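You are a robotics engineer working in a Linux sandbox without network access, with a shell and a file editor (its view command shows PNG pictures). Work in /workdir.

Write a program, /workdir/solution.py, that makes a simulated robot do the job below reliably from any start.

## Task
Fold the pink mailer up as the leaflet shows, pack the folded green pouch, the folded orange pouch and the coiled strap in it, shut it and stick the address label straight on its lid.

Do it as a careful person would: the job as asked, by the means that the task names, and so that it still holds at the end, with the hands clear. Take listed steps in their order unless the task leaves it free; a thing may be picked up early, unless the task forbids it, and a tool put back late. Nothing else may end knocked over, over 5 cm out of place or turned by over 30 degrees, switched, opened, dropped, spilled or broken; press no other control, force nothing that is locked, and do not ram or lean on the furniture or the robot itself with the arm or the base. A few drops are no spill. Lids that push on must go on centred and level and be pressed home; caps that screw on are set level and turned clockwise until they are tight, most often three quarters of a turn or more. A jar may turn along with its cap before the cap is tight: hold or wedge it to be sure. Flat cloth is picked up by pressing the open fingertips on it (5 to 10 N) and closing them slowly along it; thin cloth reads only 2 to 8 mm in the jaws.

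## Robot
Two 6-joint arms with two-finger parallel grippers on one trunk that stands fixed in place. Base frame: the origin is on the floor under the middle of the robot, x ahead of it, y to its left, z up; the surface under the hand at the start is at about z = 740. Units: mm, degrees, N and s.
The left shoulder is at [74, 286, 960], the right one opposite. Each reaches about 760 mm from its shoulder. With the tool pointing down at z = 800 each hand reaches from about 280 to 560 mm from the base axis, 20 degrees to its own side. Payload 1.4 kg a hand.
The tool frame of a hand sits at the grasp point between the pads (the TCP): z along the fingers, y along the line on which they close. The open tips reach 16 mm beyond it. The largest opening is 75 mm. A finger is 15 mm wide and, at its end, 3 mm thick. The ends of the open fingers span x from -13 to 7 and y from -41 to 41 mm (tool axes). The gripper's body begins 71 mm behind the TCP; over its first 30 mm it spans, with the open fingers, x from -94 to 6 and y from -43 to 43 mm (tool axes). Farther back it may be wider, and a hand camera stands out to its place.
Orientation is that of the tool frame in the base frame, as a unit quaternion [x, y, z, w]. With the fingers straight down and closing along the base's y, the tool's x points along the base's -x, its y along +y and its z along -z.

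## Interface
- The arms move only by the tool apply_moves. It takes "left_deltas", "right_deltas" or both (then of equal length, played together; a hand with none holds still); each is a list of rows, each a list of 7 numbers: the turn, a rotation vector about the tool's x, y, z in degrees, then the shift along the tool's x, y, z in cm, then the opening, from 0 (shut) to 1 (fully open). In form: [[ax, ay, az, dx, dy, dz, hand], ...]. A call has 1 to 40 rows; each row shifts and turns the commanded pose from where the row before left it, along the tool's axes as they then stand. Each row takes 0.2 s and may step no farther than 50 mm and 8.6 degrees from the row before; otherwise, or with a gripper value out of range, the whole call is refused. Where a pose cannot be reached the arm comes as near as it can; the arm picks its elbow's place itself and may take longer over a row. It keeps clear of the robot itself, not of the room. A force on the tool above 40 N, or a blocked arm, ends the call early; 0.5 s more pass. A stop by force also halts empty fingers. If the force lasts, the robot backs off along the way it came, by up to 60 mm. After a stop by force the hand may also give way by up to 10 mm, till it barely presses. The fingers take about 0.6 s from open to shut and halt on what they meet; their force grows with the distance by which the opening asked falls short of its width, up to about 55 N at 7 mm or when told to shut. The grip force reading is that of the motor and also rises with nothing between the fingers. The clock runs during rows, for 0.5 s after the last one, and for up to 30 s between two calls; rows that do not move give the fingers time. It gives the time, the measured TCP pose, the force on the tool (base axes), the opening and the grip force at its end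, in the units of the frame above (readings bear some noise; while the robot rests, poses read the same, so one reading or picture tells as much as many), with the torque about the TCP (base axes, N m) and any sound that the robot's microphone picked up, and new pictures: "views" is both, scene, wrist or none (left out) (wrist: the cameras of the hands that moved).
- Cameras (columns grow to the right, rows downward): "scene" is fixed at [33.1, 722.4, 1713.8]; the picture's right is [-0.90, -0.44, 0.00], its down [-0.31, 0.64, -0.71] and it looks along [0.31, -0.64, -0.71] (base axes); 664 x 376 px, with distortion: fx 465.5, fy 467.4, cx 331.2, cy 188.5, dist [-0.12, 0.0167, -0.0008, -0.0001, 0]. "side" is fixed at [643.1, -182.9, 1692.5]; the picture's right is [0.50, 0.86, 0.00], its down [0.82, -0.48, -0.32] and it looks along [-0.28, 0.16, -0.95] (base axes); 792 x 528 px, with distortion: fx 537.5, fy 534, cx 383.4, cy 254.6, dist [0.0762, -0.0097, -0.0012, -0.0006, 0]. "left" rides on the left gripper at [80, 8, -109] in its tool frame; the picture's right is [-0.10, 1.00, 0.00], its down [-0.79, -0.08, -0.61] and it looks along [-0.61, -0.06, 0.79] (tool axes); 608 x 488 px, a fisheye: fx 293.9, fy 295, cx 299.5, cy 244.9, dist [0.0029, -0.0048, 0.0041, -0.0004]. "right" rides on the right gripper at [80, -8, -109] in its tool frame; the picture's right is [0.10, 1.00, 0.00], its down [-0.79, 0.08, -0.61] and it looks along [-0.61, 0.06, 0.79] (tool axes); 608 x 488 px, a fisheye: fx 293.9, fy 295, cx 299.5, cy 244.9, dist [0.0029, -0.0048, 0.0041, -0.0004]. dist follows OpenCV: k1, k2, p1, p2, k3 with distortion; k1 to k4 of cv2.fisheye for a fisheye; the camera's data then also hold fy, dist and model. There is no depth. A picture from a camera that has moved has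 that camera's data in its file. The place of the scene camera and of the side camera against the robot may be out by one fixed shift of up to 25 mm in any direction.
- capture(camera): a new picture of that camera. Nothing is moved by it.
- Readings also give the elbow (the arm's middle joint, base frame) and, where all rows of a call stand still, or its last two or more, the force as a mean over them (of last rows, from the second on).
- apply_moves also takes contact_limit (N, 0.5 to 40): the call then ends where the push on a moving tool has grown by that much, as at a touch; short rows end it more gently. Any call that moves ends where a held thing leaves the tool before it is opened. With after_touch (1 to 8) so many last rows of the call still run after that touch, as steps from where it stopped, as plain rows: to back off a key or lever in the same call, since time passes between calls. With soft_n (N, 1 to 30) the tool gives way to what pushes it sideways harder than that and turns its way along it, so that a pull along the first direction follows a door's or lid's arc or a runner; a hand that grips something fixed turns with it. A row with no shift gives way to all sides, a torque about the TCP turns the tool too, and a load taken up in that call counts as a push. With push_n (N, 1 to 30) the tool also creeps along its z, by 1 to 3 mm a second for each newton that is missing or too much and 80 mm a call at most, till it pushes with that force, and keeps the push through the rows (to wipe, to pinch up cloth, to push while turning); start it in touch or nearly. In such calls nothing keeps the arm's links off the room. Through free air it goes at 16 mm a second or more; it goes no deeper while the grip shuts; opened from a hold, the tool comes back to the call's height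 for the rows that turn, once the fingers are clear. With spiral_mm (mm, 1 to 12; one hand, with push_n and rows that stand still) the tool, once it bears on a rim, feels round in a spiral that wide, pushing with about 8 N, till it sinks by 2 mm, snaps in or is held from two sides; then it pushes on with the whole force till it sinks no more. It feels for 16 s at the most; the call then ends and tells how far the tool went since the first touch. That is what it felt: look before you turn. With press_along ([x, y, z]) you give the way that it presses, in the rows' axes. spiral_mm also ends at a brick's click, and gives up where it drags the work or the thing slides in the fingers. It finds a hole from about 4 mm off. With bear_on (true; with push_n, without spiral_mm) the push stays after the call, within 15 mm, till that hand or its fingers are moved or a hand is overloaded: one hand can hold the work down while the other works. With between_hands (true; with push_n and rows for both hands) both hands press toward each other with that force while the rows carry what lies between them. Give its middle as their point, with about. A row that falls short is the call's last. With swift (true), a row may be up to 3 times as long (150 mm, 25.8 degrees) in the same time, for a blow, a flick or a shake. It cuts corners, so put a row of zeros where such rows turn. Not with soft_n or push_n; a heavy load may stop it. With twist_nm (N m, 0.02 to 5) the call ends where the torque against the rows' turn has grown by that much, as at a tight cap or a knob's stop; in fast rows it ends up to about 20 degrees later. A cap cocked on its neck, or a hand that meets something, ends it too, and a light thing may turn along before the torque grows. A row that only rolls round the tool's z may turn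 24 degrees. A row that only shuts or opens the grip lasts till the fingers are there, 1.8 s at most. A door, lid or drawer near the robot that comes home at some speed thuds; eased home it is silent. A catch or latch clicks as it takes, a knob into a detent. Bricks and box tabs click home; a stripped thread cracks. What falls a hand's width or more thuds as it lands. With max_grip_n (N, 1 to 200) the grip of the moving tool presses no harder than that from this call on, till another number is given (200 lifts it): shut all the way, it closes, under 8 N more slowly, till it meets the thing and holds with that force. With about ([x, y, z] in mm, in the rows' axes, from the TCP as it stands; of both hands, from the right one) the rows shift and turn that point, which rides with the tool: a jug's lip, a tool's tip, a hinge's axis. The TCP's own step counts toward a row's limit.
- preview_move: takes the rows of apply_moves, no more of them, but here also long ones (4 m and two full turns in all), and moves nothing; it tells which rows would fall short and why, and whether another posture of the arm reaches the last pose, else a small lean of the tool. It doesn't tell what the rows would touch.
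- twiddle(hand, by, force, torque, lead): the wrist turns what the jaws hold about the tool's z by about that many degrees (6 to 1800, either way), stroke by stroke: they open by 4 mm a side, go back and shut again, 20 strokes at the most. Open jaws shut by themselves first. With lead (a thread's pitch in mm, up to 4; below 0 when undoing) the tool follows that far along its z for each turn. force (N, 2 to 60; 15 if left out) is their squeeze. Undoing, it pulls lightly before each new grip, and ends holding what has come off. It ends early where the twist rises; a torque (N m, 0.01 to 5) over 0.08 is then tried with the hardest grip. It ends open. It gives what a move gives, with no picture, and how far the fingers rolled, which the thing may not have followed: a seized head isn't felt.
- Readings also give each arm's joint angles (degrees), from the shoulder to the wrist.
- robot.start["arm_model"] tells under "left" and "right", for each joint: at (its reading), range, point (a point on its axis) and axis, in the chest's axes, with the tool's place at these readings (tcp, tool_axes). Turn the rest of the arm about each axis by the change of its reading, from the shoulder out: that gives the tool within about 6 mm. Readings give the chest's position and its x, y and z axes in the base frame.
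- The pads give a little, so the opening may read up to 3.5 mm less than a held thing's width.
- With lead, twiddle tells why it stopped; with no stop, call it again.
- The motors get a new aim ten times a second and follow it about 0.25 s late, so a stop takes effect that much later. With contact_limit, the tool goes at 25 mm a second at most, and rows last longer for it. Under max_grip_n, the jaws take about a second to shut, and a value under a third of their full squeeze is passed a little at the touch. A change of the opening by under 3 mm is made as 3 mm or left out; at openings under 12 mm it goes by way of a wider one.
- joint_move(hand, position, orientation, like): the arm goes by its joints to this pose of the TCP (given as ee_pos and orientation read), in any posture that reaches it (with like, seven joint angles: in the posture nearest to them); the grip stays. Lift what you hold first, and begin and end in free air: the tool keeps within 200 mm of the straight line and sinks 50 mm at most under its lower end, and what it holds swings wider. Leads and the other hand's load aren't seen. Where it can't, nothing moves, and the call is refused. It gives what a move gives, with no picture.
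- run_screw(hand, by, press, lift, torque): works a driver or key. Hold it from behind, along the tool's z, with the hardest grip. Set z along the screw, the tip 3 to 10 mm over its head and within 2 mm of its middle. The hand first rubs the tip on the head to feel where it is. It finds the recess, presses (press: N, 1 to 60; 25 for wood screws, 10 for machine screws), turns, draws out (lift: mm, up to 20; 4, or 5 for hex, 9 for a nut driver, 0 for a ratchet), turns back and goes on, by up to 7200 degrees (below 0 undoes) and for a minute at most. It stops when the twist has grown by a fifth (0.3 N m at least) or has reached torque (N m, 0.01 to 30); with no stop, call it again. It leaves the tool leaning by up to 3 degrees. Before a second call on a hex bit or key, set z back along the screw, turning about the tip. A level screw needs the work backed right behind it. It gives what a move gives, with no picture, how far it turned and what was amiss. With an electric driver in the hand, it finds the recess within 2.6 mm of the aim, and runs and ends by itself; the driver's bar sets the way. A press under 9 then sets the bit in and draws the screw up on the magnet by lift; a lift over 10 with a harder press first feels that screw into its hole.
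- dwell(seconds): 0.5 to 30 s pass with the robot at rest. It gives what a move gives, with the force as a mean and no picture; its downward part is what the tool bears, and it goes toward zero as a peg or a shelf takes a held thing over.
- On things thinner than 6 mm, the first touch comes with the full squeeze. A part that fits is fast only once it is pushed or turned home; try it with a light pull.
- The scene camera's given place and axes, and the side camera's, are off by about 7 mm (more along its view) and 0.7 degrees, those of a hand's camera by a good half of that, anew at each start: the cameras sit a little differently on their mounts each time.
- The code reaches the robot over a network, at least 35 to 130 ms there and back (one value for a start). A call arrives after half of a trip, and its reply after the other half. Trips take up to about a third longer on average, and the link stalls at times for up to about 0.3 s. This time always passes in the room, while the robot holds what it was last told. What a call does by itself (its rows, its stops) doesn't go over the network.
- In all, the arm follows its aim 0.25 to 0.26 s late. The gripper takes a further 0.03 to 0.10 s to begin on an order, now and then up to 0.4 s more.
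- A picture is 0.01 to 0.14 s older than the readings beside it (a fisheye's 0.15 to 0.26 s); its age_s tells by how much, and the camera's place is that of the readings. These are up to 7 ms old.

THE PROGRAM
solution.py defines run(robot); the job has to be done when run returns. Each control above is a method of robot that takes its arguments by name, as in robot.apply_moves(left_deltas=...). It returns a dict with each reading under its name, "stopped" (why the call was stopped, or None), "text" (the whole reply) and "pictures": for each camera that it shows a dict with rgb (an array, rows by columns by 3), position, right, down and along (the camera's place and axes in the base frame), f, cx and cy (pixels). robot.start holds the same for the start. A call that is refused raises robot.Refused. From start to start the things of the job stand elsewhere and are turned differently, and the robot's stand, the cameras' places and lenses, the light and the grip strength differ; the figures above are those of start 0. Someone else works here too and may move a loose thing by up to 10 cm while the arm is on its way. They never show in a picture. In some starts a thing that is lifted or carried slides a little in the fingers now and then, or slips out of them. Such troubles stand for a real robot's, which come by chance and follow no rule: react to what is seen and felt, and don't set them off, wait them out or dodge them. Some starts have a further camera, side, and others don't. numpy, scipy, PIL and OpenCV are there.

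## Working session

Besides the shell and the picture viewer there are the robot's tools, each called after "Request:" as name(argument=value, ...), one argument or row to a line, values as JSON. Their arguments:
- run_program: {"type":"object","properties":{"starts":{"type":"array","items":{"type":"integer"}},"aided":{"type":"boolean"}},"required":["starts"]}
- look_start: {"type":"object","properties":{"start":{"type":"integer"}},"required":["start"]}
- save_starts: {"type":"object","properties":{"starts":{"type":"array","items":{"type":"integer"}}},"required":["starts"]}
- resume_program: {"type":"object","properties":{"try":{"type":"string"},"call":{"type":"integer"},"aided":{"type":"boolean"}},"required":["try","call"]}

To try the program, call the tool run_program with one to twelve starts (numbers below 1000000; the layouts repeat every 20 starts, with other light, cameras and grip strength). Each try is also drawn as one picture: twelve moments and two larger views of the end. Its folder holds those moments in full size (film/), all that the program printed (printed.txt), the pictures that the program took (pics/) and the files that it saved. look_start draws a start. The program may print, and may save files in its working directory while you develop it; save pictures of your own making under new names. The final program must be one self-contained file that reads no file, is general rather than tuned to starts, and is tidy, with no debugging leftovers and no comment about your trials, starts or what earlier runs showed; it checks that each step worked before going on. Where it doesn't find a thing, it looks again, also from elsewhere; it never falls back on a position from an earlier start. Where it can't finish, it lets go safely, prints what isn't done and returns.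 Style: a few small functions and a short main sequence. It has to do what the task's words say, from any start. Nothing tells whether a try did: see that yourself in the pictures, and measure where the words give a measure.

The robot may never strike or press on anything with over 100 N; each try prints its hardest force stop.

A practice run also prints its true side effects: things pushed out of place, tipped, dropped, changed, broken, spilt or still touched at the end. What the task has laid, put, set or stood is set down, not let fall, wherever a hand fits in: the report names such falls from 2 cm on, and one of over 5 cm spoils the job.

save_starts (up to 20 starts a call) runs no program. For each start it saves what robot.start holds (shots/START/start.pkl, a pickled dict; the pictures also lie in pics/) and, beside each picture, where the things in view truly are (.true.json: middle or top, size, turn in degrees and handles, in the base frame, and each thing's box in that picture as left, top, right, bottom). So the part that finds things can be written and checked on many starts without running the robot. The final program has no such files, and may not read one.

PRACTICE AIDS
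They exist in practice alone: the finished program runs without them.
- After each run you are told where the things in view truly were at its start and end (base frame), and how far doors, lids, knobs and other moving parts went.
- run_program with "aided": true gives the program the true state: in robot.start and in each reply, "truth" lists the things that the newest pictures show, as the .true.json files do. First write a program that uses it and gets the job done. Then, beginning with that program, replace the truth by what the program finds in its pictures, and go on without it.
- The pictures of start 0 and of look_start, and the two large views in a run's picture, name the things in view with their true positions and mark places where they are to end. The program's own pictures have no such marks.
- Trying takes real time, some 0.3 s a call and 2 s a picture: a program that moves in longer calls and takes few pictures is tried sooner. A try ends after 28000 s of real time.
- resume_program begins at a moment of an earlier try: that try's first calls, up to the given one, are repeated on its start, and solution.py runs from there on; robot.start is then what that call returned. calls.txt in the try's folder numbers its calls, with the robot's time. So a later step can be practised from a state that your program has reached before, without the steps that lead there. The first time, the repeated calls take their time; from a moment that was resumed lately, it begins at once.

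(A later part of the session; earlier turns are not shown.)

```bash
cd /workdir; cat src/d_place.py
```

```text
# ---------------------------------------------------------------- making room

Item = namedtuple("Item", "half_size u floor")
ITEMS = {"green pouch": Item((48, 23), -25, CARD), "orange pouch": Item((48, 23), -25, CARD + 18),
         "strap": Item((20, 20), 48, CARD)}
# Room that the card and the low hands take up in the mailer's frame, as (u0, u1, v0, v1).
FLAT_ROOM = [(-270, 270, -70, 105), (-155, 155, 105, 225), (-92, 250, 225, 298)]
FOLDING_ROOM = [(-328, 328, -185, 0), (-305, 305, 0, 50), (-295, 295, 50, 215)]
ITEM_ROOM = [(-262, 262, -140, 305)]
FEEDER = (-60, 60, -16, 102)
BLANK = np.vstack([points[::2] for points in RIMS.values()])


def outside(room, frame, points):
    """How far each point lies outside the room's rectangles; below 0 inside."""
    u, v, _ = place(inv(frame), points).T
    return np.min([np.max([u0 - u, u - u1, v0 - v, v - v1], 0) for u0, u1, v0, v1 in room], 0)


class Table:
    """A map of the table top: its near edge, what stands on it, and the spots that are free."""
    STEP, RADIUS, CENTRE = 6, 720, flat(420, -60, 0)

    def __init__(self, views, box, things):
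        ticks = np.arange(-self.RADIUS, self.RADIUS + 0.1, self.STEP)
        cells = place(self.CENTRE, np.dstack([*np.meshgrid(ticks, ticks), np.zeros((len(ticks),) * 2)]))
        maps = np.array([view.plan(view.evidence(wood), self.CENTRE, self.RADIUS, self.STEP) for view in views])
        bare = np.uint8(maps.max(0) > 0.5)
        covered = [place(box, points) for points in RIMS.values()]
        covered += [place(things[name], rim(rectangle(-a, a, -b, b), 50)) for name, ((a, b), *_) in ITEMS.items()]
        for points in covered:
            corners = [np.int32((points - cells[0, 0])[:, :2] / self.STEP + 0.5)]
            cv2.polylines(cv2.fillPoly(bare, corners, 1), corners, True, 1, 5)
        xs, front = cells[0, :, 0], place(box, BLANK)[:, 0].min()
        rise = np.convolve(maps[:, np.abs(cells[:, 0, 1] + 50) < 300].mean((0, 1)), [1, 1, 0, -1, -1], "same")
        self.edge = xs[np.argmax(rise * (np.abs(xs - front + 15) < 80))]
        solid = np.uint8((maps.min(0) < -0.5) & (bare == 0) & (xs > box[0, 3] + 100))
        solid = cv2.morphologyEx(solid, cv2.MORPH_OPEN, np.ones((5, 5)))
        self.feeder = place(things["label"], rim(rectangle(*FEEDER), 10))
        self.obstacles = np.vstack([cells[solid > cv2.erode(solid, np.ones((5, 5)))], self.feeder])
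        free = cv2.erode(cv2.morphologyEx(bare, cv2.MORPH_CLOSE, np.ones((5, 5))), np.ones((19, 19)))
        self.spots = cells[(free > 0) & (xs > self.edge + 60)][::7]

    def intrusion(self, room, frame):
        return max(0, -outside(room, frame, self.obstacles).min())


def choose_stations(job):
    """Where to raise the back wall, while the blank is long, and where to do the rest."""
    def best(room, margin, xs, wanted, y):
        return min((25 * job.table.intrusion(room, flat(x, y, -90)) + 30 * max(0, job.table.edge + margin - x) + abs(x - wanted), x, y)
                   for x in xs)

    pairs = [(best(FLAT_ROOM, 68, range(255, 406, 10), 335, y), best(FOLDING_ROOM, 95, range(385, 426, 10), 400, y))
             for y in range(-180, 61, 10)]
    job.stations = [flat(x, y, -90) for _, x, y in min(pairs, key=lambda p: p[0][0] + p[1][0] + 0.6 * abs(p[0][2]))]


def slide_path(job):
    """Poses that take the flat blank to its station, with a detour where the straight way is blocked."""
    start, end = job.box, job.stations[0]
    routes = [[start, end]] + [[start, pose(start[:3, :3], via), pose(end[:3, :3], via), end]
                               for via in block(np.arange(260, 441, 45), np.arange(-200, 101, 50), [TABLE])]
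    room = [(-225, 225, -60, 60), (-146, 146, -118, 205), (-85, 85, 205, 283)]

    def poses(route):
        return [blend(a, b, t) for a, b in zip(route, route[1:])
                for t in np.linspace(0, 1, int(np.divide(apart(a, b), (25, 7)).max()) + 2)[1:]]

    def cost(path):
        return len(path) + sum(max(job.table.intrusion(room, T) - 3, 0) + max(job.table.edge + 70 - T[0, 3], 0) for T in path)

    return [start] + min(map(poses, routes), key=cost)


def hold_way(job, s, spot, box, out, z, force=(0, 0, 0)):
    """Shut fingertips at a notch of the blank's rim, leaning as far as the arm needs to get there."""
    point = place(box, (*spot, z)) + out
    radial = (point - job.arms[s].points[0]) * (1, 1, 0)
    along = lean(12) @ flat(0, 0, -90)[:3, :3].T * (1, s, 1) + unit(radial) * np.interp(np.linalg.norm(radial), (420, 580, 660), (0, 0.5, 0.9))
    R = aim(along, np.array([-0.2, -s, 0]))
    T = pose(R, point - R @ TIP)
    return Way(T, 0, wrench(T, np.array(force, float)))


def slide_blank(job):
    """Set a fingertip in each of two opposite notches and slide the blank along its path as far as they can."""
    path = slide_path(job)

    def stretch(spots):
        for k, box in enumerate(path):
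            tips = {s: place(box, (*spot, 0)) for s, spot in spots.items()}
            near_feeder = min(np.linalg.norm(job.table.feeder - tip, axis=1).min() for tip in tips.values()) < 40
            if near_feeder or tips[LEFT][1] - tips[RIGHT][1] < 125 or not all(
                    job.arms[s].reaches(hold_way(job, s, spots[s], box, 0, 0)) for s in spots):
                return k
        return len(path)

    notches = (((104, 120), (-104, 120)), ((0, -111), (86, 226)), ((0, -111), (-86, 226)))
    spots = max(({RIGHT: a, LEFT: b} for pair in notches for a, b in (pair, pair[::-1])), key=stretch)
    path = path[:stretch(spots)]
    if len(path) < 2:
        raise Trouble("no hold on the blank is within reach")

    def both(*steps):
        def way(s, box, out, z, press=0, squeeze=0, before=None):
            inward = box[:3, :3] @ unit([*np.subtract(spots[-s], spots[s]), 0])
            drift = np.zeros(3) if before is None else place(box, (*spots[s], 0)) - place(before, (*spots[s], 0))
            force = squeeze * inward - press * Z + (0.4 * press + 1) * drift / (np.linalg.norm(drift) + 2)
            return hold_way(job, s, spots[s], box, -out * inward, z, force)
        return {s: [way(s, *step) for step in steps] for s in spots}

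    for s, (way,) in both((path[0], 14, 90)).items():
        job.travel(s, way)
    job.move(both((path[0], 14, 15)))
    job.move(both((path[0], 14, 0), (path[0], 14, 0, 9), (path[0], 0, 0, 7, 4.5),
                  *[(box, 0, 0, 7, 3, before) for before, box in zip(path, path[1:])]), 50, 15)
    job.box = path[-1]
    job.catch_up(RIGHT, LEFT)
    job.move(both((job.box, 0, 0, 7, 3), (job.box, 4, 0, 2), (job.box, 12, 6), (job.box, 14, 90)), 80)
    job.rest(LEFT)
    job.look(RIGHT)


def at_station(job, station):
    distance, angle = apart(job.box, station)
    dx, dy = job.box[:2, 3] - station[:2, 3]
    return distance < 18 and angle < 5 and dx > -10 and dy < 11


# ---------------------------------------------------------------- the things to pack

Grip = namedtuple("Grip", "lean offset tilt opening")


def item_way(job, frame, grip, z, gap):
    """The hand over an item whose u points toward the camera; z counts from where it grips."""
    R = rot(X, grip.tilt)
    height = 4 + 7 * abs(polar(grip.lean)[1]) + gap / 2 * abs(polar(grip.tilt)[1])
    return job.way(RIGHT, (grip.offset, 0, height + z), R @ lean(grip.lean), R @ OUT, gap, frame=frame)


def choose_grip(job, name, packable):
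    """The easiest grip within reach, as a frame on the item and how the hand sits in it; None if there is none."""
    round_item = name == "strap"
    options = block(range(0, 360, 20 if round_item else 180), (0,) if round_item else (0, 12, -12, 24, -24),
                    (14, 22, 6) if packable else (14, 22, 4, 32, 40, 47, -6, -16), (0,) if round_item else (10, 22) if packable else (10, 22, 30),
                    (0,) if packable else (0, 6, -6), (75, 62))
    others = [([(-a, a, -b, b)], job.things[other]) for other, ((a, b), *_) in ITEMS.items() if other != name]
    toward = job.arms[RIGHT].points[0] - job.things[name][:3, 3]

    def cost(option):
        heading, skew, leaning, offset, tilt, opening = option
        facing = unit(toward[:2]) @ polar(yaw_of(job.things[name]) + heading + 30)
        return abs(skew) / 12 + abs(leaning - 14) / 12 + offset / 15 + abs(tilt) / 5 + (75 - opening) / 10 - facing / 2

    for heading, skew, *grip in sorted(options, key=cost):
        frame, grip = job.things[name] @ flat(0, 0, heading + skew, 0), Grip(*grip)
        tips = place(frame, block(grip.offset + np.array([-18, 8]), np.array([-1, 1]) * (grip.opening / 2 + 3), [0]))
        if (all(outside(room, other, tips).min() > 3 for room, other in others)
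                and all(job.arms[RIGHT].reaches(item_way(job, frame, grip, z, grip.opening), 6) for z in (0, 70))):
            return frame, grip
    return None


def pick(job, name, packable):
    """Look at an item from close above, grip it, and return its frame and the grip."""
    for _ in range(4):
        choice = choose_grip(job, name, packable)
        if choice is None:
            raise Trouble(f"no grip on the {name} is within reach")
        frame, grip = choice
        job.travel(RIGHT, item_way(job, frame, grip, 75, grip.opening), max_grip_n=200)
        score, seen = find_exactly(name, [job.view(RIGHT)], job.things[name], 130)
        if score < 0.4:
            job.go(RIGHT, raised(job.arms[RIGHT].goal, 80))
            locate(job, name)
            continue
        before, job.things[name] = job.things[name], seen
        turn = 0 if name == "strap" else (yaw_of(inv(before) @ seen) + 90) % 180 - 90
        frame = pose(rot(Z, turn) @ frame[:3, :3], seen[:3, 3])
        if apart(before, seen)[0] < 25 and abs(turn) < 12 and job.arms[RIGHT].reaches(item_way(job, frame, grip, 0, 75), 3):
            job.go(RIGHT, *[item_way(job, frame, grip, z, grip.opening) for z in (40, 20)])
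            job.go(RIGHT, item_way(job, frame, grip, 0, grip.opening), speed=60)
            width = 2 * ITEMS[name].half_size[1]
            job.go(RIGHT, *[item_way(job, frame, grip, 0, width)._replace(gap=0)] * 6, max_grip_n=20)
            if holds(job, name):
                return frame, grip
            job.go(RIGHT, *[item_way(job, frame, grip, z, grip.opening) for z in (0, 0, 0, 75)], max_grip_n=200)
    raise Trouble(f"could not grip the {name}")


def holds(job, name):
    return -14 < job.gap(RIGHT) - 2 * ITEMS[name].half_size[1] < 8


def carried(job, name, frame, grip, z):
    return item_way(job, frame, grip, z, 2 * ITEMS[name].half_size[1])._replace(gap=0)


def item_clearance(job, points):
    """How far points are from all that the mailer and the hands will sweep."""
    if "tray" in job.done:
        return outside([(-120, 190, -90, 120)], job.box, points)
    return np.min([outside(ITEM_ROOM, frame, points) for frame in (*slide_path(job)[::2], *job.stations)], 0)


def well_placed(job, name):
    a, b = ITEMS[name].half_size
    corners = place(job.things[name], block((-a, a), (-b, b), [0]))
    return item_clearance(job, corners).min() > 0 and choose_grip(job, name, True) is not None


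def swivel(job, name):
    """Push one end of a far pouch away, so that its other end swings round within reach."""
    thing = job.things[name]
    away = unit((thing[:3, 3] - job.arms[RIGHT].points[0]) * (1, 1, 0))
    signs, R = np.sign(away @ thing[:3, :2]), aim(1.3 * away - Z, np.cross(away, Z))

    def at(angle, z):
        point = place(thing, (*signs * ((-25, 0) + 63 * polar(angle) + 25 * polar(angle - 90)), z))
        return Way(pose(R, point - R @ TIP), 0, NO_LOAD)

    job.travel(RIGHT, at(-18, 70))
    job.go(RIGHT, *[at(angle, 8) for angle in (-18, 0, 16, 32, 50)], at(25, 10), at(10, 80), speed=60)
    job.things[name] = thing @ hinge(-25 * signs[0] * X, Z, 48 * signs.prod())


def set_aside(job, name):
    """Carry an item low over the table to a free spot from which it can be packed."""
    if name != "strap" and choose_grip(job, name, False) is None:
        swivel(job, name)
    frame, grip = pick(job, name, False)
    shoulder, spots = job.arms[RIGHT].points[0], job.table.spots
    reach = np.linalg.norm((spots - shoulder)[:, :2], axis=1)
    room = np.min([np.linalg.norm(spots - job.things[other][:3, 3], axis=1) for other in ITEMS if other != name], 0)
    costs = 10 * np.maximum(58 - item_clearance(job, spots), 0) + np.linalg.norm(spots - frame[:3, 3], axis=1) / 4 + np.maximum(reach - 460, 0)
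    usable = (room > 105) & (reach < 590) & (spots[:, 1] < job.box[1, 3])
    targets = (flat(*spot[:2], np.degrees(np.arctan2(*(shoulder - spot)[1::-1])) + turn)
               for spot in spots[usable][np.argsort(costs[usable])] for turn in (30, 60))
    target = next((T for T in targets if all(job.arms[RIGHT].reaches(item_way(job, T, g, z, 75), 10)
                                             for g in (grip, Grip(22, 10, 0, 75)) for z in (0, 70))), frame)
    job.go(RIGHT, carried(job, name, frame, grip, 26), speed=80)
    if holds(job, name):
        job.travel(RIGHT, carried(job, name, target, grip, 26))
        job.things[name] = target
    if holds(job, name):
        job.go(RIGHT, carried(job, name, target, grip, 1), speed=60)
    low = job.arms[RIGHT].goal._replace(gap=grip.opening)
    job.go(RIGHT, low, low, low, raised(low, 80), max_grip_n=200)
    score, seen = find_exactly(name, [job.view(RIGHT)], job.things[name], 130)
    job.things[name] = seen
    if score < 0.4:
        job.go(RIGHT, raised(low, 160))
        locate(job, name)


def make_room(job):
    """Move the items out of the way and slide the blank to where both hands can work on it."""
    choose_stations(job)
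    for name in sorted(ITEMS, key=lambda name: job.things[name][1, 3]):
        until(job, f"set the {name} aside", lambda: well_placed(job, name), set_aside, name)
    job.go(RIGHT, raised(job.arms[RIGHT].goal, max(0, 140 - job.tip(RIGHT)[2])))
    job.look(RIGHT)
    until(job, "slide the blank", lambda: at_station(job, job.stations[0]), slide_blank, tries=5)
    calibrate(job)
    job.views = []
    job.rest(RIGHT)


def pack_item(job, name):
    """Set an item down in the tray, with the jaws across it and the hand clear of the lid."""
    if choose_grip(job, name, True) is None:
        set_aside(job, name)
    frame, grip = pick(job, name, True)
    item, tilted = ITEMS[name], grip._replace(tilt=16)

    def over(z, u=item.u):
        v = np.interp(item.floor + z, (3, 23, 50, 85), (11, 8, -3, -8))
        return carried(job, name, job.box @ flat(u, v, 0, item.floor), tilted, z)

    top = 88 - item.floor
    job.go(RIGHT, carried(job, name, frame, grip, 26), speed=80)
    if holds(job, name):
        job.travel(RIGHT, over(top, 185))
    if holds(job, name):
        job.go(RIGHT, over(top))
    if holds(job, name):
        job.go(RIGHT, over(50 - item.floor), over(20), speed=80)
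        job.go(RIGHT, over(0), speed=40)
        job.go(RIGHT, *[over(z)._replace(gap=job.gap(RIGHT) + 9) for z in (0, 0, 0, 0, 20, 50 - item.floor)], speed=60)
    else:
        job.go(RIGHT, raised(job.arms[RIGHT].goal, max(0, 100 - job.tip(RIGHT)[2])))
    job.travel(RIGHT, over(top + 10, item.u + 10)._replace(gap=66), max_grip_n=200)
    score, seen = find_exactly(name, [job.view(RIGHT)], job.box @ flat(item.u, 0, 0, item.floor), 90)
    inside = score > 0.25 and outside([(-70, 70, -36, 36)], job.box, seen[None, :3, 3])[0] < 0
    job.look(RIGHT)
    if inside:
        job.things[name] = seen
        job.done.add(name)
    else:
        locate(job, name)
```

```bash
cd /workdir; cat src/devtail.py; cat tmp/lg.sh tmp/tr.sh tmp/t2.sh tmp/sub.py tmp/env.py tmp/ov.py tmp/dr.sh; cat src/build.sh
```

```text
import functools, glob, os, pickle, sys, time, traceback, types

np.set_printoptions(precision=1, suppress=True, linewidth=250)
LOG, TRACE = open("log.txt", "w", buffering=1), open("trace.txt", "w", buffering=1)
D = types.SimpleNamespace(calls=0, truth={}, fresh={}, depth=0, job=None, stage=0, last={}, shown={})
FINE = True
TRUE_NAMES = {"green pouch": "folded green pouch", "orange pouch": "folded orange pouch", "strap": "coiled strap", "label": "address label", "mailer": "pink mailer"}


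def log(*a):
    line = f"{D.calls:3d} {D.job.reading['time_s']:5.0f} " + " " * D.depth + " ".join(map(str, a))
    print(line, file=LOG); print(line, file=TRACE)


def tname(n):
    n = n.replace('pink mailer ', ''); s = 1 if n.startswith('right ') else -1 if n.startswith('left ') else 0
    if s:
        n = n.split(' ', 1)[1]
        return ({'outer wall': 'outer', 'wall top': 'top', 'inner wall': 'inner', 'lid wing': 'wing'}.get(n, n), s)
    return {'front wall': 'front', 'back wall': 'back', 'tuck flap': 'tuck'}.get(n, n)


def short(k):
    if isinstance(k, tuple):
        return "RL"[k[1] < 0] + {'outer': 'out', 'inner': 'inn', 'front ear': 'fe', 'back ear': 'be'}.get(k[0], k[0])
    return k


def true_angles(T):
    return {tname(n): t['now'] for n, t in T.items() if 'now' in t and tname(n) in FLAT}


def true_frame(name):
    t = D.truth.get(TRUE_NAMES[name])
    return t and flat(*t['centre'][:2], t['yaw'])


def xyy(T):
    return f"({T[0,3]:.0f},{T[1,3]:.0f},{yaw_of(T):.0f})"


def state():
    job, A, fresh = D.job, true_angles(D.truth), true_angles(D.fresh)
    M = true_frame("mailer")
    text = xyy(job.box) + (" err" + xyy(inv(M) @ job.box) if M is not None else "")
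    for k in CREASES:
        e, t = job.angles[k], fresh.get(k)
        now = (round(e / 3), None if t is None else round(t / 3))
        if (abs(e) > 1 or t and abs(t) > 1) and (D.shown.get(k) != now) and not (k in job.fixed and (t is None or abs(t - e) < 5)):
            text += f" {short(k)}={e:.0f}" + ("" if t is None or abs(t - e) < 3 else f"[{t:.0f}]")
        D.shown[k] = now
    return text


def wrap(owner, name):
    def deco(f):
        old = owner[name] if isinstance(owner, dict) else getattr(owner, name)
        new = functools.wraps(old)(lambda *a, **k: f(old, *a, **k))
        owner.__setitem__(name, new) if isinstance(owner, dict) else setattr(owner, name, new)
    return deco


def caller():
    names = [f"{f.name}:{f.lineno}" for f in traceback.extract_stack() if f.name not in ("caller", "<lambda>", "_", "call", "play", "move", "go", "push", "step_log")]
    return ">".join(names[-2:]) if names[-1].split(":")[0] in ("travel", "wait", "hold", "release", "curl", "uncurl", "grab", "ungrab") else names[-1]


@wrap(Job, "call")
def _(old, job, control, **k):
    D.calls += 1
    try:
        r = old(job, control, **k)
    except Trouble:
        D.calls -= 1
        raise
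    D.fresh = {t['name']: t for t in r.get('truth') or []}
    D.truth.update(D.fresh)
    extra = [l[:230] for l in r['text'].split('\n') if l and not l.startswith(('time_s', 'left_', 'right_', 'chest', 'left joints allow', 'right joints allow', 'stops so far'))]
    if extra and control == "apply_moves":
        log("..", caller(), extra)
    if control == "apply_moves" and job.box is not None:
        text = f"{D.calls:3d} {r['time_s']:5.0f}      > {caller()}"
        for s, arm in job.arms.items():
            if arm.name + "_deltas" in k:
                T, G = inv(job.box) @ arm.true_pose(), inv(job.box) @ arm.goal.pose
                text += (f" | {arm.name[0]} {place(T, TIP).round()} e{(place(T, TIP) - place(G, TIP)).round()} {apart(T, G)[1]:.0f}d"
                         f" F{(job.box[:3, :3].T @ r[arm.name + '_ft_force']).round()} g{r[arm.name + '_finger_gap']}")
        now = {short(k): round(a, 1) if short(k)[1:] in ("top", "inn", "out") and FINE and ("roll" in caller() or "exper" in caller() or "seat" in caller() or "raise_" in caller()) else round(a) for k, a in true_angles(D.fresh).items()}
        m = D.fresh.get("pink mailer")
        if m:
            now["box"] = (round(m['centre'][0]), round(m['centre'][1]), round(m['yaw']), round(m['tilt']))
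        text += " | " + " ".join(f"{k}={v}" for k, v in now.items() if D.last.get(k, 0) != v)
        D.last.update(now)
        print(text.replace(". ", " ").replace(".]", "]").replace("  ", " "), file=TRACE)
    return r


def keep(view, tag):
    job = D.job
    picture = {k: v for k, v in view.picture.items() if k != "rgb"}
    cv2.imwrite(f"v{D.calls:03d}_{tag}.jpg", view.picture["rgb"][..., ::-1], [cv2.IMWRITE_JPEG_QUALITY, 95, cv2.IMWRITE_JPEG_SAMPLING_FACTOR, cv2.IMWRITE_JPEG_SAMPLING_FACTOR_444])
    pickle.dump(dict(picture=picture, camera=view.camera, clear=np.packbits(view.clear), box=job.box, angles=job.angles, fixed=job.fixed,
                     truth=D.truth, things=job.things, where=caller()), open(f"v{D.calls:03d}_{tag}.pkl", "wb"))


@wrap(Job, "view")
def _(old, job, s):
    view = old(job, s)
    keep(view, job.arms[s].name)
    return view


@wrap(Job, "look")
def _(old, job, *a, **k):
    old(job, *a, **k)
    log("look", state())


@wrap(Job, "let_go")
def _(old, job):
    for name, view in zip(("scene", "side"), job.fixed_views()):
        keep(view, name)
    old(job)


@wrap(globals(), "fit_outline")
def _(old, *a):
    out = old(*a)
    (log if out[4] < 0.7 or out[3] < 61 else lambda *a: print(*a, file=TRACE))("fit", out[3], round(out[4], 2), xyy(out[1]))
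    return out


@wrap(globals(), "solve_errors")
def _(old, job, sightings):
    out = old(job, sightings)
    log("solve", out[-11:], state(), *[(arm.camera @ inv(arm.mount))[:3, 3] for arm in job.arms.values()])
    return out


@wrap(globals(), "find")
def _(old, name, views, plane, radius, step, *a):
    score, T = old(name, views, plane, radius, step, *a)
    M = true_frame(name)
    D.found = f"{name} {score:.2f} {xyy(T)}" + ("" if M is None else " err" + xyy(inv(M) @ T))
    if radius > 10:
        (log if name in ("mailer", "label") or radius > 200 or score < 0.45 else lambda *a: print(*a, file=TRACE))("find", D.found)
    else:
        print("fine", D.found, file=TRACE)
    return score, T


@wrap(globals(), "choose_stations")
def _(old, job):
    old(job)
    log("stations", *map(xyy, job.stations))


@wrap(globals(), "pick")
def _(old, *a):
    frame, grip = old(*a)
    log("picked", D.found, xyy(frame), tuple(grip), D.job.gap(RIGHT))
    return frame, grip


def save():
    robot, D.job.robot = D.job.robot, None
    D.job.reading = {k: v for k, v in D.job.reading.items() if k != "pictures"}
    pickle.dump((D.job, D.stage, D.truth), open(f"state{D.calls:03d}.pkl", "wb"))
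    D.job.robot = robot


def step_log(old, job, *a, **k):
    if D.depth == 0:
        save()
    log(old.__name__.upper(), *[x for x in a if isinstance(x, (int, str))])
    D.depth += 1
    try:
        return old(job, *a, **k)
    except Trouble as trouble:
        log("TROUBLE", trouble)
        raise
    finally:
        D.depth -= 1


for _name in DEV_STEPS if "DEV_STEPS" in globals() else """calibrate set_aside slide_blank curl_side lift_back bend_back shove lift_front bend_front fold_ears prop_side roll_side seat_side
        pack_item fold_wing drag crease_tuck bend_tuck shut_lid push_mailer stick_label""".split():
    if _name in globals():
        wrap(globals(), _name)(step_log)


def staged(k, stage):
    @functools.wraps(stage)
    def go(job):
        D.stage = k
        save()
        if stage.__name__ == STOP:
            raise Trouble("dev stop")
        stage(job)
    return go


_module = sys.modules["sol"] = types.ModuleType("sol")
_module.__dict__.update(globals())
for _class in (Job, Arm, View, Table, Way):
    _class.__module__ = "sol"
STAGES = tuple(staged(k, stage) for k, stage in enumerate(STAGES))
_run, _Job = run, Job


def run(robot):
    global Job, STAGES
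    start = int(re.search(r"start(\d+)", os.getcwd()).group(1))
    if "arm_model" in robot.start and robot.start["time_s"] < 0.05:
        pickle.dump(robot.start, open("start.pkl", "wb"))
        D.job = _Job(robot)
        D.truth.update({t['name']: t for t in robot.start.get('truth') or []})
    else:
        for name in sorted(glob.glob(f"/workdir/runs/*_start{start}/log.txt"))[::-1] if not RESUME else ():
            calls = [int(w[0]) for w in map(str.split, open(name)) if len(w) > 2 and w[0].isdigit() and w[1].isdigit() and abs(int(w[1]) - robot.start["time_s"]) < 2]
            files = [name[:-7] + f"state{c:03d}.pkl" for c in set(calls)]
            files = [f for f in files if os.path.exists(f) and np.allclose(pickle.load(open(f, "rb"))[0].reading["right_ee_pos"], robot.start["right_ee_pos"], atol=0.6)]
            if files:
                break
        if RESUME:
            name = f"/workdir/runs/{RESUME[0]:03d}_start{start}/log.txt"
            files = [f for f in sorted(glob.glob(name[:-7] + "state*.pkl")) if int(f[-7:-4]) <= RESUME[1]][-1:]
        D.calls = RESUME[1] if RESUME else int(files[0][-7:-4])
        D.job, D.stage, D.truth = pickle.load(open(files[0], "rb"))
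        first = pickle.load(open(name[:-7] + "start.pkl", "rb"))
        pickle.dump(first, open("start.pkl", "wb"))
        robot.start["pictures"] = first["pictures"]
        D.job.robot, STAGES = robot, STAGES[D.stage:]
        if RESUME:
            job = D.job
            job.reading = robot.start
            job.call("dwell", seconds=0.5)
            for s, arm in job.arms.items():
                job.take_bearings(arm)
                arm.gap = min(75, job.gap(s))
                arm.goal = Way(arm.true_pose(), arm.gap, NO_LOAD)
        if "experiment" in globals():
            STAGES = (experiment,)
    Job = lambda robot: D.job
    t0 = time.process_time()
    try:
        _run(robot)
    except SystemExit:
        pass
    except Exception:
        log(traceback.format_exc())
        print("CRASH", traceback.format_exc()[-300:])
    save()
    log("END cpu", round(time.process_time() - t0), state() if D.job.box is not None else "")
#!/bin/bash
# lg.sh run from S... : condensed logs
R=$1; F=$2; shift; shift
for S in "$@"; do echo "== $S"; awk -v a=$F '$1+0>=a || $1 !~ /^[0-9]+$/' /workdir/runs/${R}_start$S/log.txt | grep -v "find .*pouch 0.[5-9]\|find strap 0.[5-9]\|find label 0.[5-9]\|CALIBRATE\|find mailer 0.[5-9]" | sed -E 's/ +/ /g; s/ \(the readings are from after the stop\)//; s/; the commanded pose is now the measured one//; s/, approached as far as the arm can: row [0-9]+//; s/ \(1 is at the shoulder\)//; s/(solve \[[^]]*\]).*/\1/; s/^ //' | awk '{ if ($3 ~ /^[A-Z_]+$/ && $3!="END" && $3!="TROUBLE") {printf "%s", (p?"\n":""); p=1; printf "%s", $0} else if (p && $3=="look") {$1="";$2="";$3=""; print " ->" $0; p=0} else {if (p) print ""; p=0; print}} END{print ""}' | sed -E 's/ +/ /g' | cut -c1-${W:-200}; done
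#!/bin/bash
# tr.sh run start from to
awk -v a=$3 -v b=$4 '$1+0>=a && $1+0<=b && $1 ~ /^[0-9]+$/' /workdir/runs/$1_start$2/trace.txt | sed -E 's/ +/ /g; s/\[ /[/g; s/ \]/]/g; s/-0([] ])/0\1/g; s/ > caller:[0-9]+//' | cut -c1-${W:-210}
#!/bin/bash
# t2.sh run start from to : trace without travel lines
W=${W:-175} /workdir/tmp/tr.sh "$@" | grep -v "rest:\|view:\|travel\|let_go\|release:\|hold:1[0-9]*[$H] \| \.\. \|^[0-9]* [0-9]* fit" | cut -d' ' -f1,3- | sed -E 's/> //; s/ g0.0//g; s/ \| *$//; s/ 0d / /g; s/[a-z_]+:[0-9]+>//'
def sub(f,a,b,n=1):
    f=f if '/' in f else '/workdir/src/'+{x[0]:x for x in ('a_base.py','b_vision.py','c_job.py','d_place.py','e_fold.py','f_close.py')}.get(f,f)
    s=open(f).read(); assert s.count(a)>=1,(f,a); assert n==0 or s.count(a)==1,('many',f,a); open(f,'w').write(s.replace(a,b))
import sys,os,pickle,glob,json,types,time
sys.path.insert(0,'/workdir/tmp'); from mont import mont
os.chdir('/workdir'); _src=''.join(open(f).read() for f in sorted(glob.glob('src/[a-f]_*.py')))
exec(compile(_src,'main','exec'))
np.set_printoptions(precision=1,suppress=True,linewidth=200)
_m=sys.modules['sol']=types.ModuleType('sol'); _m.__dict__.update(globals())
def xyy(T): return f"({T[0,3]:.0f},{T[1,3]:.0f},{yaw_of(T):.0f})"
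def state(run,S,call=None):
    f=sorted(glob.glob(f'runs/{run:03d}_start{S}/state*.pkl'))[-1] if call is None else f'runs/{run:03d}_start{S}/state{call:03d}.pkl'
    return pickle.load(open(f,'rb'))
def loadview(f):
    d=pickle.load(open(f[:-4]+'.pkl','rb')); p=dict(d['picture'],rgb=cv2.imread(f[:-4]+'.jpg')[...,::-1].copy()); v=View(p,d['camera'])
    v.clear=np.unpackbits(d['clear'])[:v.clear.size].reshape(v.clear.shape); return v,d
def overlay(v,box,ang,cam=None):
    im=v.picture['rgb'][...,::-1].copy(); im[v.clear==0]=im[v.clear==0]//4*3; c0=v.camera
    if cam is not None: v.camera=cam
    ch,px,n,b=outline_points(v,box,ang); v.camera=c0
    for p in px+n*b[:,None]: cv2.circle(im,tuple(np.int32(p*16)),20,(0,255,0),-1,cv2.LINE_AA,4)
    return im
def surveyed(run,S):
    fs=sorted(glob.glob(f'runs/{run:03d}_start{S}/state*.pkl')); job=pickle.load(open(fs[2],'rb'))[0]; n=int(fs[2][-7:-4])
    V=[loadview(f)[0] for f in sorted(glob.glob(f'runs/{run:03d}_start{S}/v*.jpg')) if 41<int(f.split('/v')[-1][:3])<=n]
    job.table=Table(V+[v for v,_ in job.views],job.box,job.things); return job
# ov.py run start call... : overlay of the refitted outline with true angles
exec(open('/workdir/tmp/env.py').read())
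def tname(n):
    n = n.replace('pink mailer ', ''); s = 1 if n.startswith('right ') else -1 if n.startswith('left ') else 0
    if s:
        n = n.split(' ', 1)[1]
        return ({'outer wall': 'outer', 'wall top': 'top', 'inner wall': 'inner', 'lid wing': 'wing'}.get(n, n), s)
    return {'front wall': 'front', 'back wall': 'back', 'tuck flap': 'tuck'}.get(n, n)
def tang(d): return {**FLAT,**{tname(n):t['now'] for n,t in d['truth'].items() if 'now' in t and tname(n) in FLAT}}
if __name__=='__main__':
    run,S=sys.argv[1:3]; ims=[]
    for c in sys.argv[3:]:
        f=glob.glob(f'runs/{run}_start{S}/v{int(c):03d}_*.jpg')[0]; v,d=loadview(f); A=tang(d)
        box,_=search_mailer(v,d['box'],A,{},((8,2),(3,1)))
        cam,box,A2,n,share=fit_outline(v,box,A,[],(1.0,.25),20.,(10,6,4,3))
        print(c,n,round(share,2),xyy(box)); ims.append(overlay(v,box,A2,cam))
    cv2.imwrite('tmp/o.png',np.vstack([np.hstack(ims[i:i+2]) for i in range(0,len(ims),2)]))
#!/bin/bash
# dr.sh S... : dry runs, two at a time, condensed
cd /workdir; (cd src; cat a_base.py b_vision.py c_job.py d_place.py e_fold.py f_close.py > main.py)
echo "$@" | tr ' ' '\n' | xargs -P2 -I{} sh -c "timeout 500 python tmp/dry.py {} $OPT > tmp/dry_{}.txt 2>&1"
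for S in "$@"; do echo "== $S"; grep -v '^== ' tmp/dry_$S.txt | grep -Ev '^    [^ ]+ n=[0-9]+ [lr]:bar=(2[0-9]|[34][0-9]),[0-9]+$' | cut -c1-150 | head -${N:-30}; done
#!/bin/sh
# build.sh [dev|exp [RESUME [STOP]]] -> solution.py
cd /workdir/src; cat a_base.py b_vision.py c_job.py d_place.py e_fold.py f_close.py > main.py
if [ -n "$1" ]; then (cat main.py; echo; echo "RESUME = ${2:-None}; STOP = '$3'"; [ "$1" = exp ] && cat exp.py; cat devtail.py) > ../solution.py; else cp main.py ../solution.py; fi
```

```bash
cd /workdir; bash tmp/lg.sh 083 226 11 | cut -c1-220 | head -40
```

```text
== 11
226 343 LIFT_FRONT -> (417,23,-99) err(-6,-0,1) front=31 back=76 Rinn=16 Rbe=-13 Linn=10 Lfe=0 Lbe=-22
244 372 BEND_FRONT
251 387 TROUBLE the finger slid off the front wall
263 401 look (426,26,-107) err(-6,-4,1) front=42 Rinn=17 Linn=11 Lbe=-15
263 401 BEND_FRONT -> (429,27,-107) err(-7,-2,1) front=82 back=77 Rinn=15 Rfe=-29[-14] Linn=10 Lfe=-15
280 434 FOLD_EARS 1 -> (426,26,-107) err(-6,-5,1) front=91 back=76 Rinn=17 Rfe=-13 Linn=11
304 478 look (427,25,-107) err(-5,-4,1) front=83 back=72 Rfe=86 Rbe=86 Linn=10
304 478 FOLD_EARS -1 -> (429,26,-107) err(-7,-2,1) Rinn=15 Linn=11
327 525 look (428,24,-107) err(-5,-2,1) back=70 Rinn=13 Linn=10 Lfe=86 Lbe=86
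327 525 ROLL_SIDE -1
327 525 PROP_SIDE -1 -> (428,24,-107) err(-5,-3,1) front=82 Lout=43 Ltop=6[1] Linn=5[11]
360 599 SEAT_SIDE -1
363 604 .. seat_side:1664 ['left hand out of reach (row 1: the arm would meet the other arm; short by 4.0 mm and 0.0 degrees)']
365 606 .. seat_side:1664 ['left hand out of reach (row 1: the arm would meet the other arm; short by 14.0 mm and 2.0 degrees)', 'stopped in row 2 (left hand): the held thing left the tool']
366 608 .. seat_side:1664 ['right hand out of reach (row 1: the arm would meet the other arm; short by 13.0 mm and 2.0 degrees)']
368 609 .. roll_side:1683>release:1285 ['right hand out of reach (row 1: the arm would meet the other arm; short by 10.0 mm and 2.0 degrees)']
369 610 .. roll_side:1683>release:1285 ['right hand out of reach (row 1: the arm would meet the other arm; short by 14.0 mm and 2.0 degrees)']
370 611 .. roll_side:1683>release:1285 ['right hand out of reach (row 1: the arm would meet the other arm; short by 40.0 mm and 2.0 degrees)']
374 617 fit 95 0.67 (426,25,-105)
374 617 look (426,25,-105) err(-10,-3,2) front=87 back=84 Rfe=86[67] Lout=53 Ltop=48[29] Linn=64[60]
374 617 ROLL_SIDE -1
376 621 .. roll_side:1672>hold:1280 ['stopped in row 3 (right hand): the force on the tool passed its limit at 40 N']
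376 621 TROUBLE stopped in row 3 (right hand): the force on the tool passed its limit at 40 N
385 631 look (422,21,-105) err(-5,-5,2) front=92 back=66 Rinn=18 Rbe=34[83] Lout=37[51] Ltop=36[29]
385 631 ROLL_SIDE -1
392 646 SEAT_SIDE -1
393 648 .. seat_side:1652 ['stopped in row 6 (left hand): the held thing left the tool']
394 650 .. seat_side:1652 ['stopped in row 8 (right hand): the force on the tool passed its limit at 40 N']
394 650 TROUBLE stopped in row 8 (right hand): the force on the tool passed its limit at 40 N
394 650 TROUBLE stopped in row 8 (right hand): the force on the tool passed its limit at 40 N
398 653 .. let_go:826 ['left hand out of reach (row 4: the arm would meet the other arm; short by 4.0 mm and 0.0 degrees)']
399 654 .. let_go:826 ['left hand out of reach (row 1: the arm would meet the other arm; short by 10.0 mm and 0.0 degrees)']
400 654 .. let_go:826 ['left hand out of reach (row 1: the arm would meet the other arm; short by 20.0 mm and 0.0 degrees)']
401 655 .. let_go:828 ['left hand out of reach (row 1: the arm would meet the other arm; short by 23.0 mm and 0.0 degrees)']
402 656 .. let_go:828 ['left hand out of reach (row 1: the arm would meet the other arm; short by 16.0 mm and 0.0 degrees)']
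403 657 .. let_go:828 ['left hand out of reach (row 1: the arm would meet the other arm; short by 31.0 mm and 0.0 degrees)']
411 670 look (430,15,-107) err(-7,-7,2) front=93[86] Rbe=33 Lout=45[51] Ltop=48[27] Linn=64 Lbe=86[80]
411 670 ROLL_SIDE -1
418 684 SEAT_SIDE -1
```

```bash
cd /workdir; W=200 bash tmp/t2.sh 083 11 226 280
```

```text
226 LIFT_FRONT
228 lift_front:1466 | l [-52 -131 15] e[3 -1 3] F[0 0 1] | Linn=8
230 lift_front:1468 | r [28 64 138] e[-2 -1 2] 1d F[-1 0 -1]
231 lift_front:1469 | r [27 100 131] e[-3 -2 3] 1d F[1 0 -1] | back=73 box=(403, 17, -93, 5)
232 lift_front:1470 | l [-58 -113 -3] e[-3 -7 -5] 2d F[-1 0 1] | box=(405, 17, -93, 4)
233 lift_front:1471 | r [28 28 133] e[-2 0 0] 1d F[-2 1 0]
235 hold:1280 | r [19 1 20] e[-5 -1 5] 1d F[0 0 2]
236 hold:1281 | r [24 -3 0] e[0 -5 -2] 1d F[-1 0 20] | front=6 box=(405, 17, -93, 0)
237 lift_front:1473 | r [20 -1 1] e[-4 -3 -1] F[-1 3 15] | l [-67 -99 16] e[-12 -14 -14] 4d F[-1 -6 -5] | front=24 back=74 lid=0 box=(411, 19, -97, 0)
238 lift_front:1474 | r [21 1 1] e[-3 -1 -2] 1d F[1 1 17] | l [-64 -59 44] e[-9 0 -2] 2d F[-1 -4 0] | front=65 box=(416, 17, -100, 0)
239 lift_front:1475 | r [23 3 1] e[-1 1 -2] 1d F[1 -1 20] | l [-55 -109 92] e[0 -1 -2] F[0 0 -1] | front=30
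244 look (417,23,-99) err(-6,-0,1) front=31 back=76 Rinn=16 Rbe=-13 Linn=10 Lfe=0 Lbe=-22
244 BEND_FRONT
246 hold:1280 | r [16 27 19] e[-2 -1 4] F[2 -2 2] | Lbe=-14
247 hold:1281 | r [21 24 1] e[3 -4 -2] 1d F[1 -1 17]
249 bend_front:1489 | l [-78 -110 18] e[0 -3 0] F[0 -1 0] | box=(417, 17, -100, 0)
250 bend_front:1490 | r [19 27 1] e[1 -1 -2] 1d F[1 0 16] | l [-86 -43 23] e[-8 -22 -17] 5d F[-1 -5 2] | back=75 front=79 box=(428, 19, -108, 0)
251 press_over:1365 | r [20 28 1] e[2 0 -2] 1d F[1 -1 17] | l [-94 -51 3] e[-16 -30 -30] 8d F[0 -3 3] | front=72
251 TROUBLE the finger slid off the front wall
263 look (426,26,-107) err(-6,-4,1) front=42 Rinn=17 Linn=11 Lbe=-15
263 BEND_FRONT
265 hold:1280 | r [17 28 16] e[-1 0 1] F[0 1 2]
266 hold:1281 | r [21 25 1] e[3 -3 -2] 1d F[1 -1 19]
268 bend_front:1489 | l [-76 -106 28] e[2 -3 1] F[-1 -2 2]
269 bend_front:1490 | r [21 25 1] e[3 -3 -2] 1d F[3 -3 19] | l [-79 -22 39] e[-1 -1 -1] 1d F[-1 -3 4] | Lfe=0 front=134
270 press_over:1365 | r [21 26 1] e[3 -2 -2] 1d F[2 -2 20] | l [-80 -19 34] e[-2 1 1] 1d F[1 -5 8] | Lfe=-12 front=140 Rfe=-12
271 press_over:1365 | r [21 26 1] e[3 -2 -2] 1d F[2 -2 19] | l [-80 -18 31] e[-2 2 0] 1d F[1 -5 11] | Lfe=-21 front=144 Rfe=-21
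272 press_over:1365 | r [21 26 1] e[3 -2 -2] 1d F[1 -1 19] | l [-80 -16 28] e[-2 1 -1] 1d F[1 -3 13] | Lfe=-30 front=148 Rfe=-30
273 press_over:1371 | r [21 26 1] e[3 -2 -2] 1d F[2 -3 19] | l [-79 -16 29] e[-1 1 1] 1d F[0 -5 10] | Lfe=-31 Rfe=-31
274 wait:767 | l [-79 -16 29] e[-1 1 1] F[-1 -5 10] | box=(429, 19, -108, 0)
275 bend_front:1493 | l [-76 -99 91] e[2 2 -1] F[0 1 -1] | front=87 Lfe=-14 Rfe=-14
280 look (429,27,-107) err(-7,-2,1) front=82 back=77 Rinn=15 Rfe=-29[-14] Linn=10 Lfe=-15
280 FOLD_EARS 1
```

```bash
cd /workdir; for S in 14 18 10 13; do echo == $S; a=$(grep -n "LIFT_FRONT" runs/082_start$S/log.txt | head -1 | awk -F: '{print $2}' | awk '{print $1}'); b=$(grep "FOLD_EARS 1" runs/082_start$S/log.txt | head -1 | awk '{print $1}'); bash tmp/lg.sh 082 $a $S | head -7; done
```

```text
== 14
== 14
254 389 look (395,12,-90) err(-5,-15,1) back=75 Lfe=0 Lbe=-25
254 389 LIFT_FRONT -> (402,9,-85) err(-5,-14,1) front=49 Rinn=10
279 441 BEND_FRONT -> (402,9,-85) err(-6,-16,1) front=89 Rinn=11 Rfe=-25 Lfe=-24 Lbe=-25[-14]
296 473 FOLD_EARS 1 -> (402,9,-85) err(-6,-16,1)
316 515 look (402,12,-83) err(-7,-16,2) front=82 back=69 Rfe=86 Rbe=86
316 515 FOLD_EARS -1 -> (402,13,-84) err(-9,-16,1) front=85 Lbe=-11
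== 18
== 18
224 353 look (395,17,-91) err(12,11,-2) back=79 Lfe=0 Lbe=-25
224 353 LIFT_FRONT -> (402,14,-86) err(14,10,-2) front=46 back=80 Linn=12
251 410 BEND_FRONT -> (402,13,-86) err(14,10,-2) front=89 Rfe=-2[-24] Lfe=-22
268 443 FOLD_EARS 1 -> (402,13,-86) err(14,9,-2)
288 485 look (402,19,-85) err(13,7,-2) front=81 back=77 Rfe=86[83] Rbe=86 Lfe=-23 Lbe=-25
288 485 FOLD_EARS -1 -> (408,19,-84) err(14,14,-1) Rinn=10 Lfe=-22 Lbe=-18[-22]
== 10
== 10
239 368 look (395,-22,-91) err(4,-11,-1) back=77 Rinn=10 Rbe=-14 Linn=8 Lfe=0 Lbe=-25
239 368 LIFT_FRONT -> (403,-26,-86) err(4,-11,-1) front=45 Rbe=-13
260 411 BEND_FRONT -> (402,-26,-86) err(4,-13,-1) front=89 Rfe=-27 Linn=11[7] Lfe=-29
278 446 FOLD_EARS 1 -> (402,-27,-86) err(4,-13,-1)
298 490 look (401,-25,-86) err(3,-13,-1) front=85 back=71 Rfe=86 Rbe=86 Lbe=-25[-14]
298 490 FOLD_EARS -1 -> (403,-25,-86) err(3,-11,-1) front=87 Rbe=86[83] Linn=9 Lbe=-12
== 13
== 13
246 380 look (385,11,-89) err(-2,-11,0) back=74 Rbe=-14 Lbe=-25
246 380 LIFT_FRONT
262 416 TROUBLE the fingers slid over the card's edge
271 424 look (383,12,-89) err(-3,-11,0) Rinn=16
271 424 LIFT_FRONT -> (390,9,-85) err(-3,-11,0) front=49 Lbe=-25[-14]
292 466 BEND_FRONT -> (389,8,-85) err(-2,-12,0) front=90 Rinn=17 Rfe=0[-26] Linn=11[7] Lfe=-24
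```

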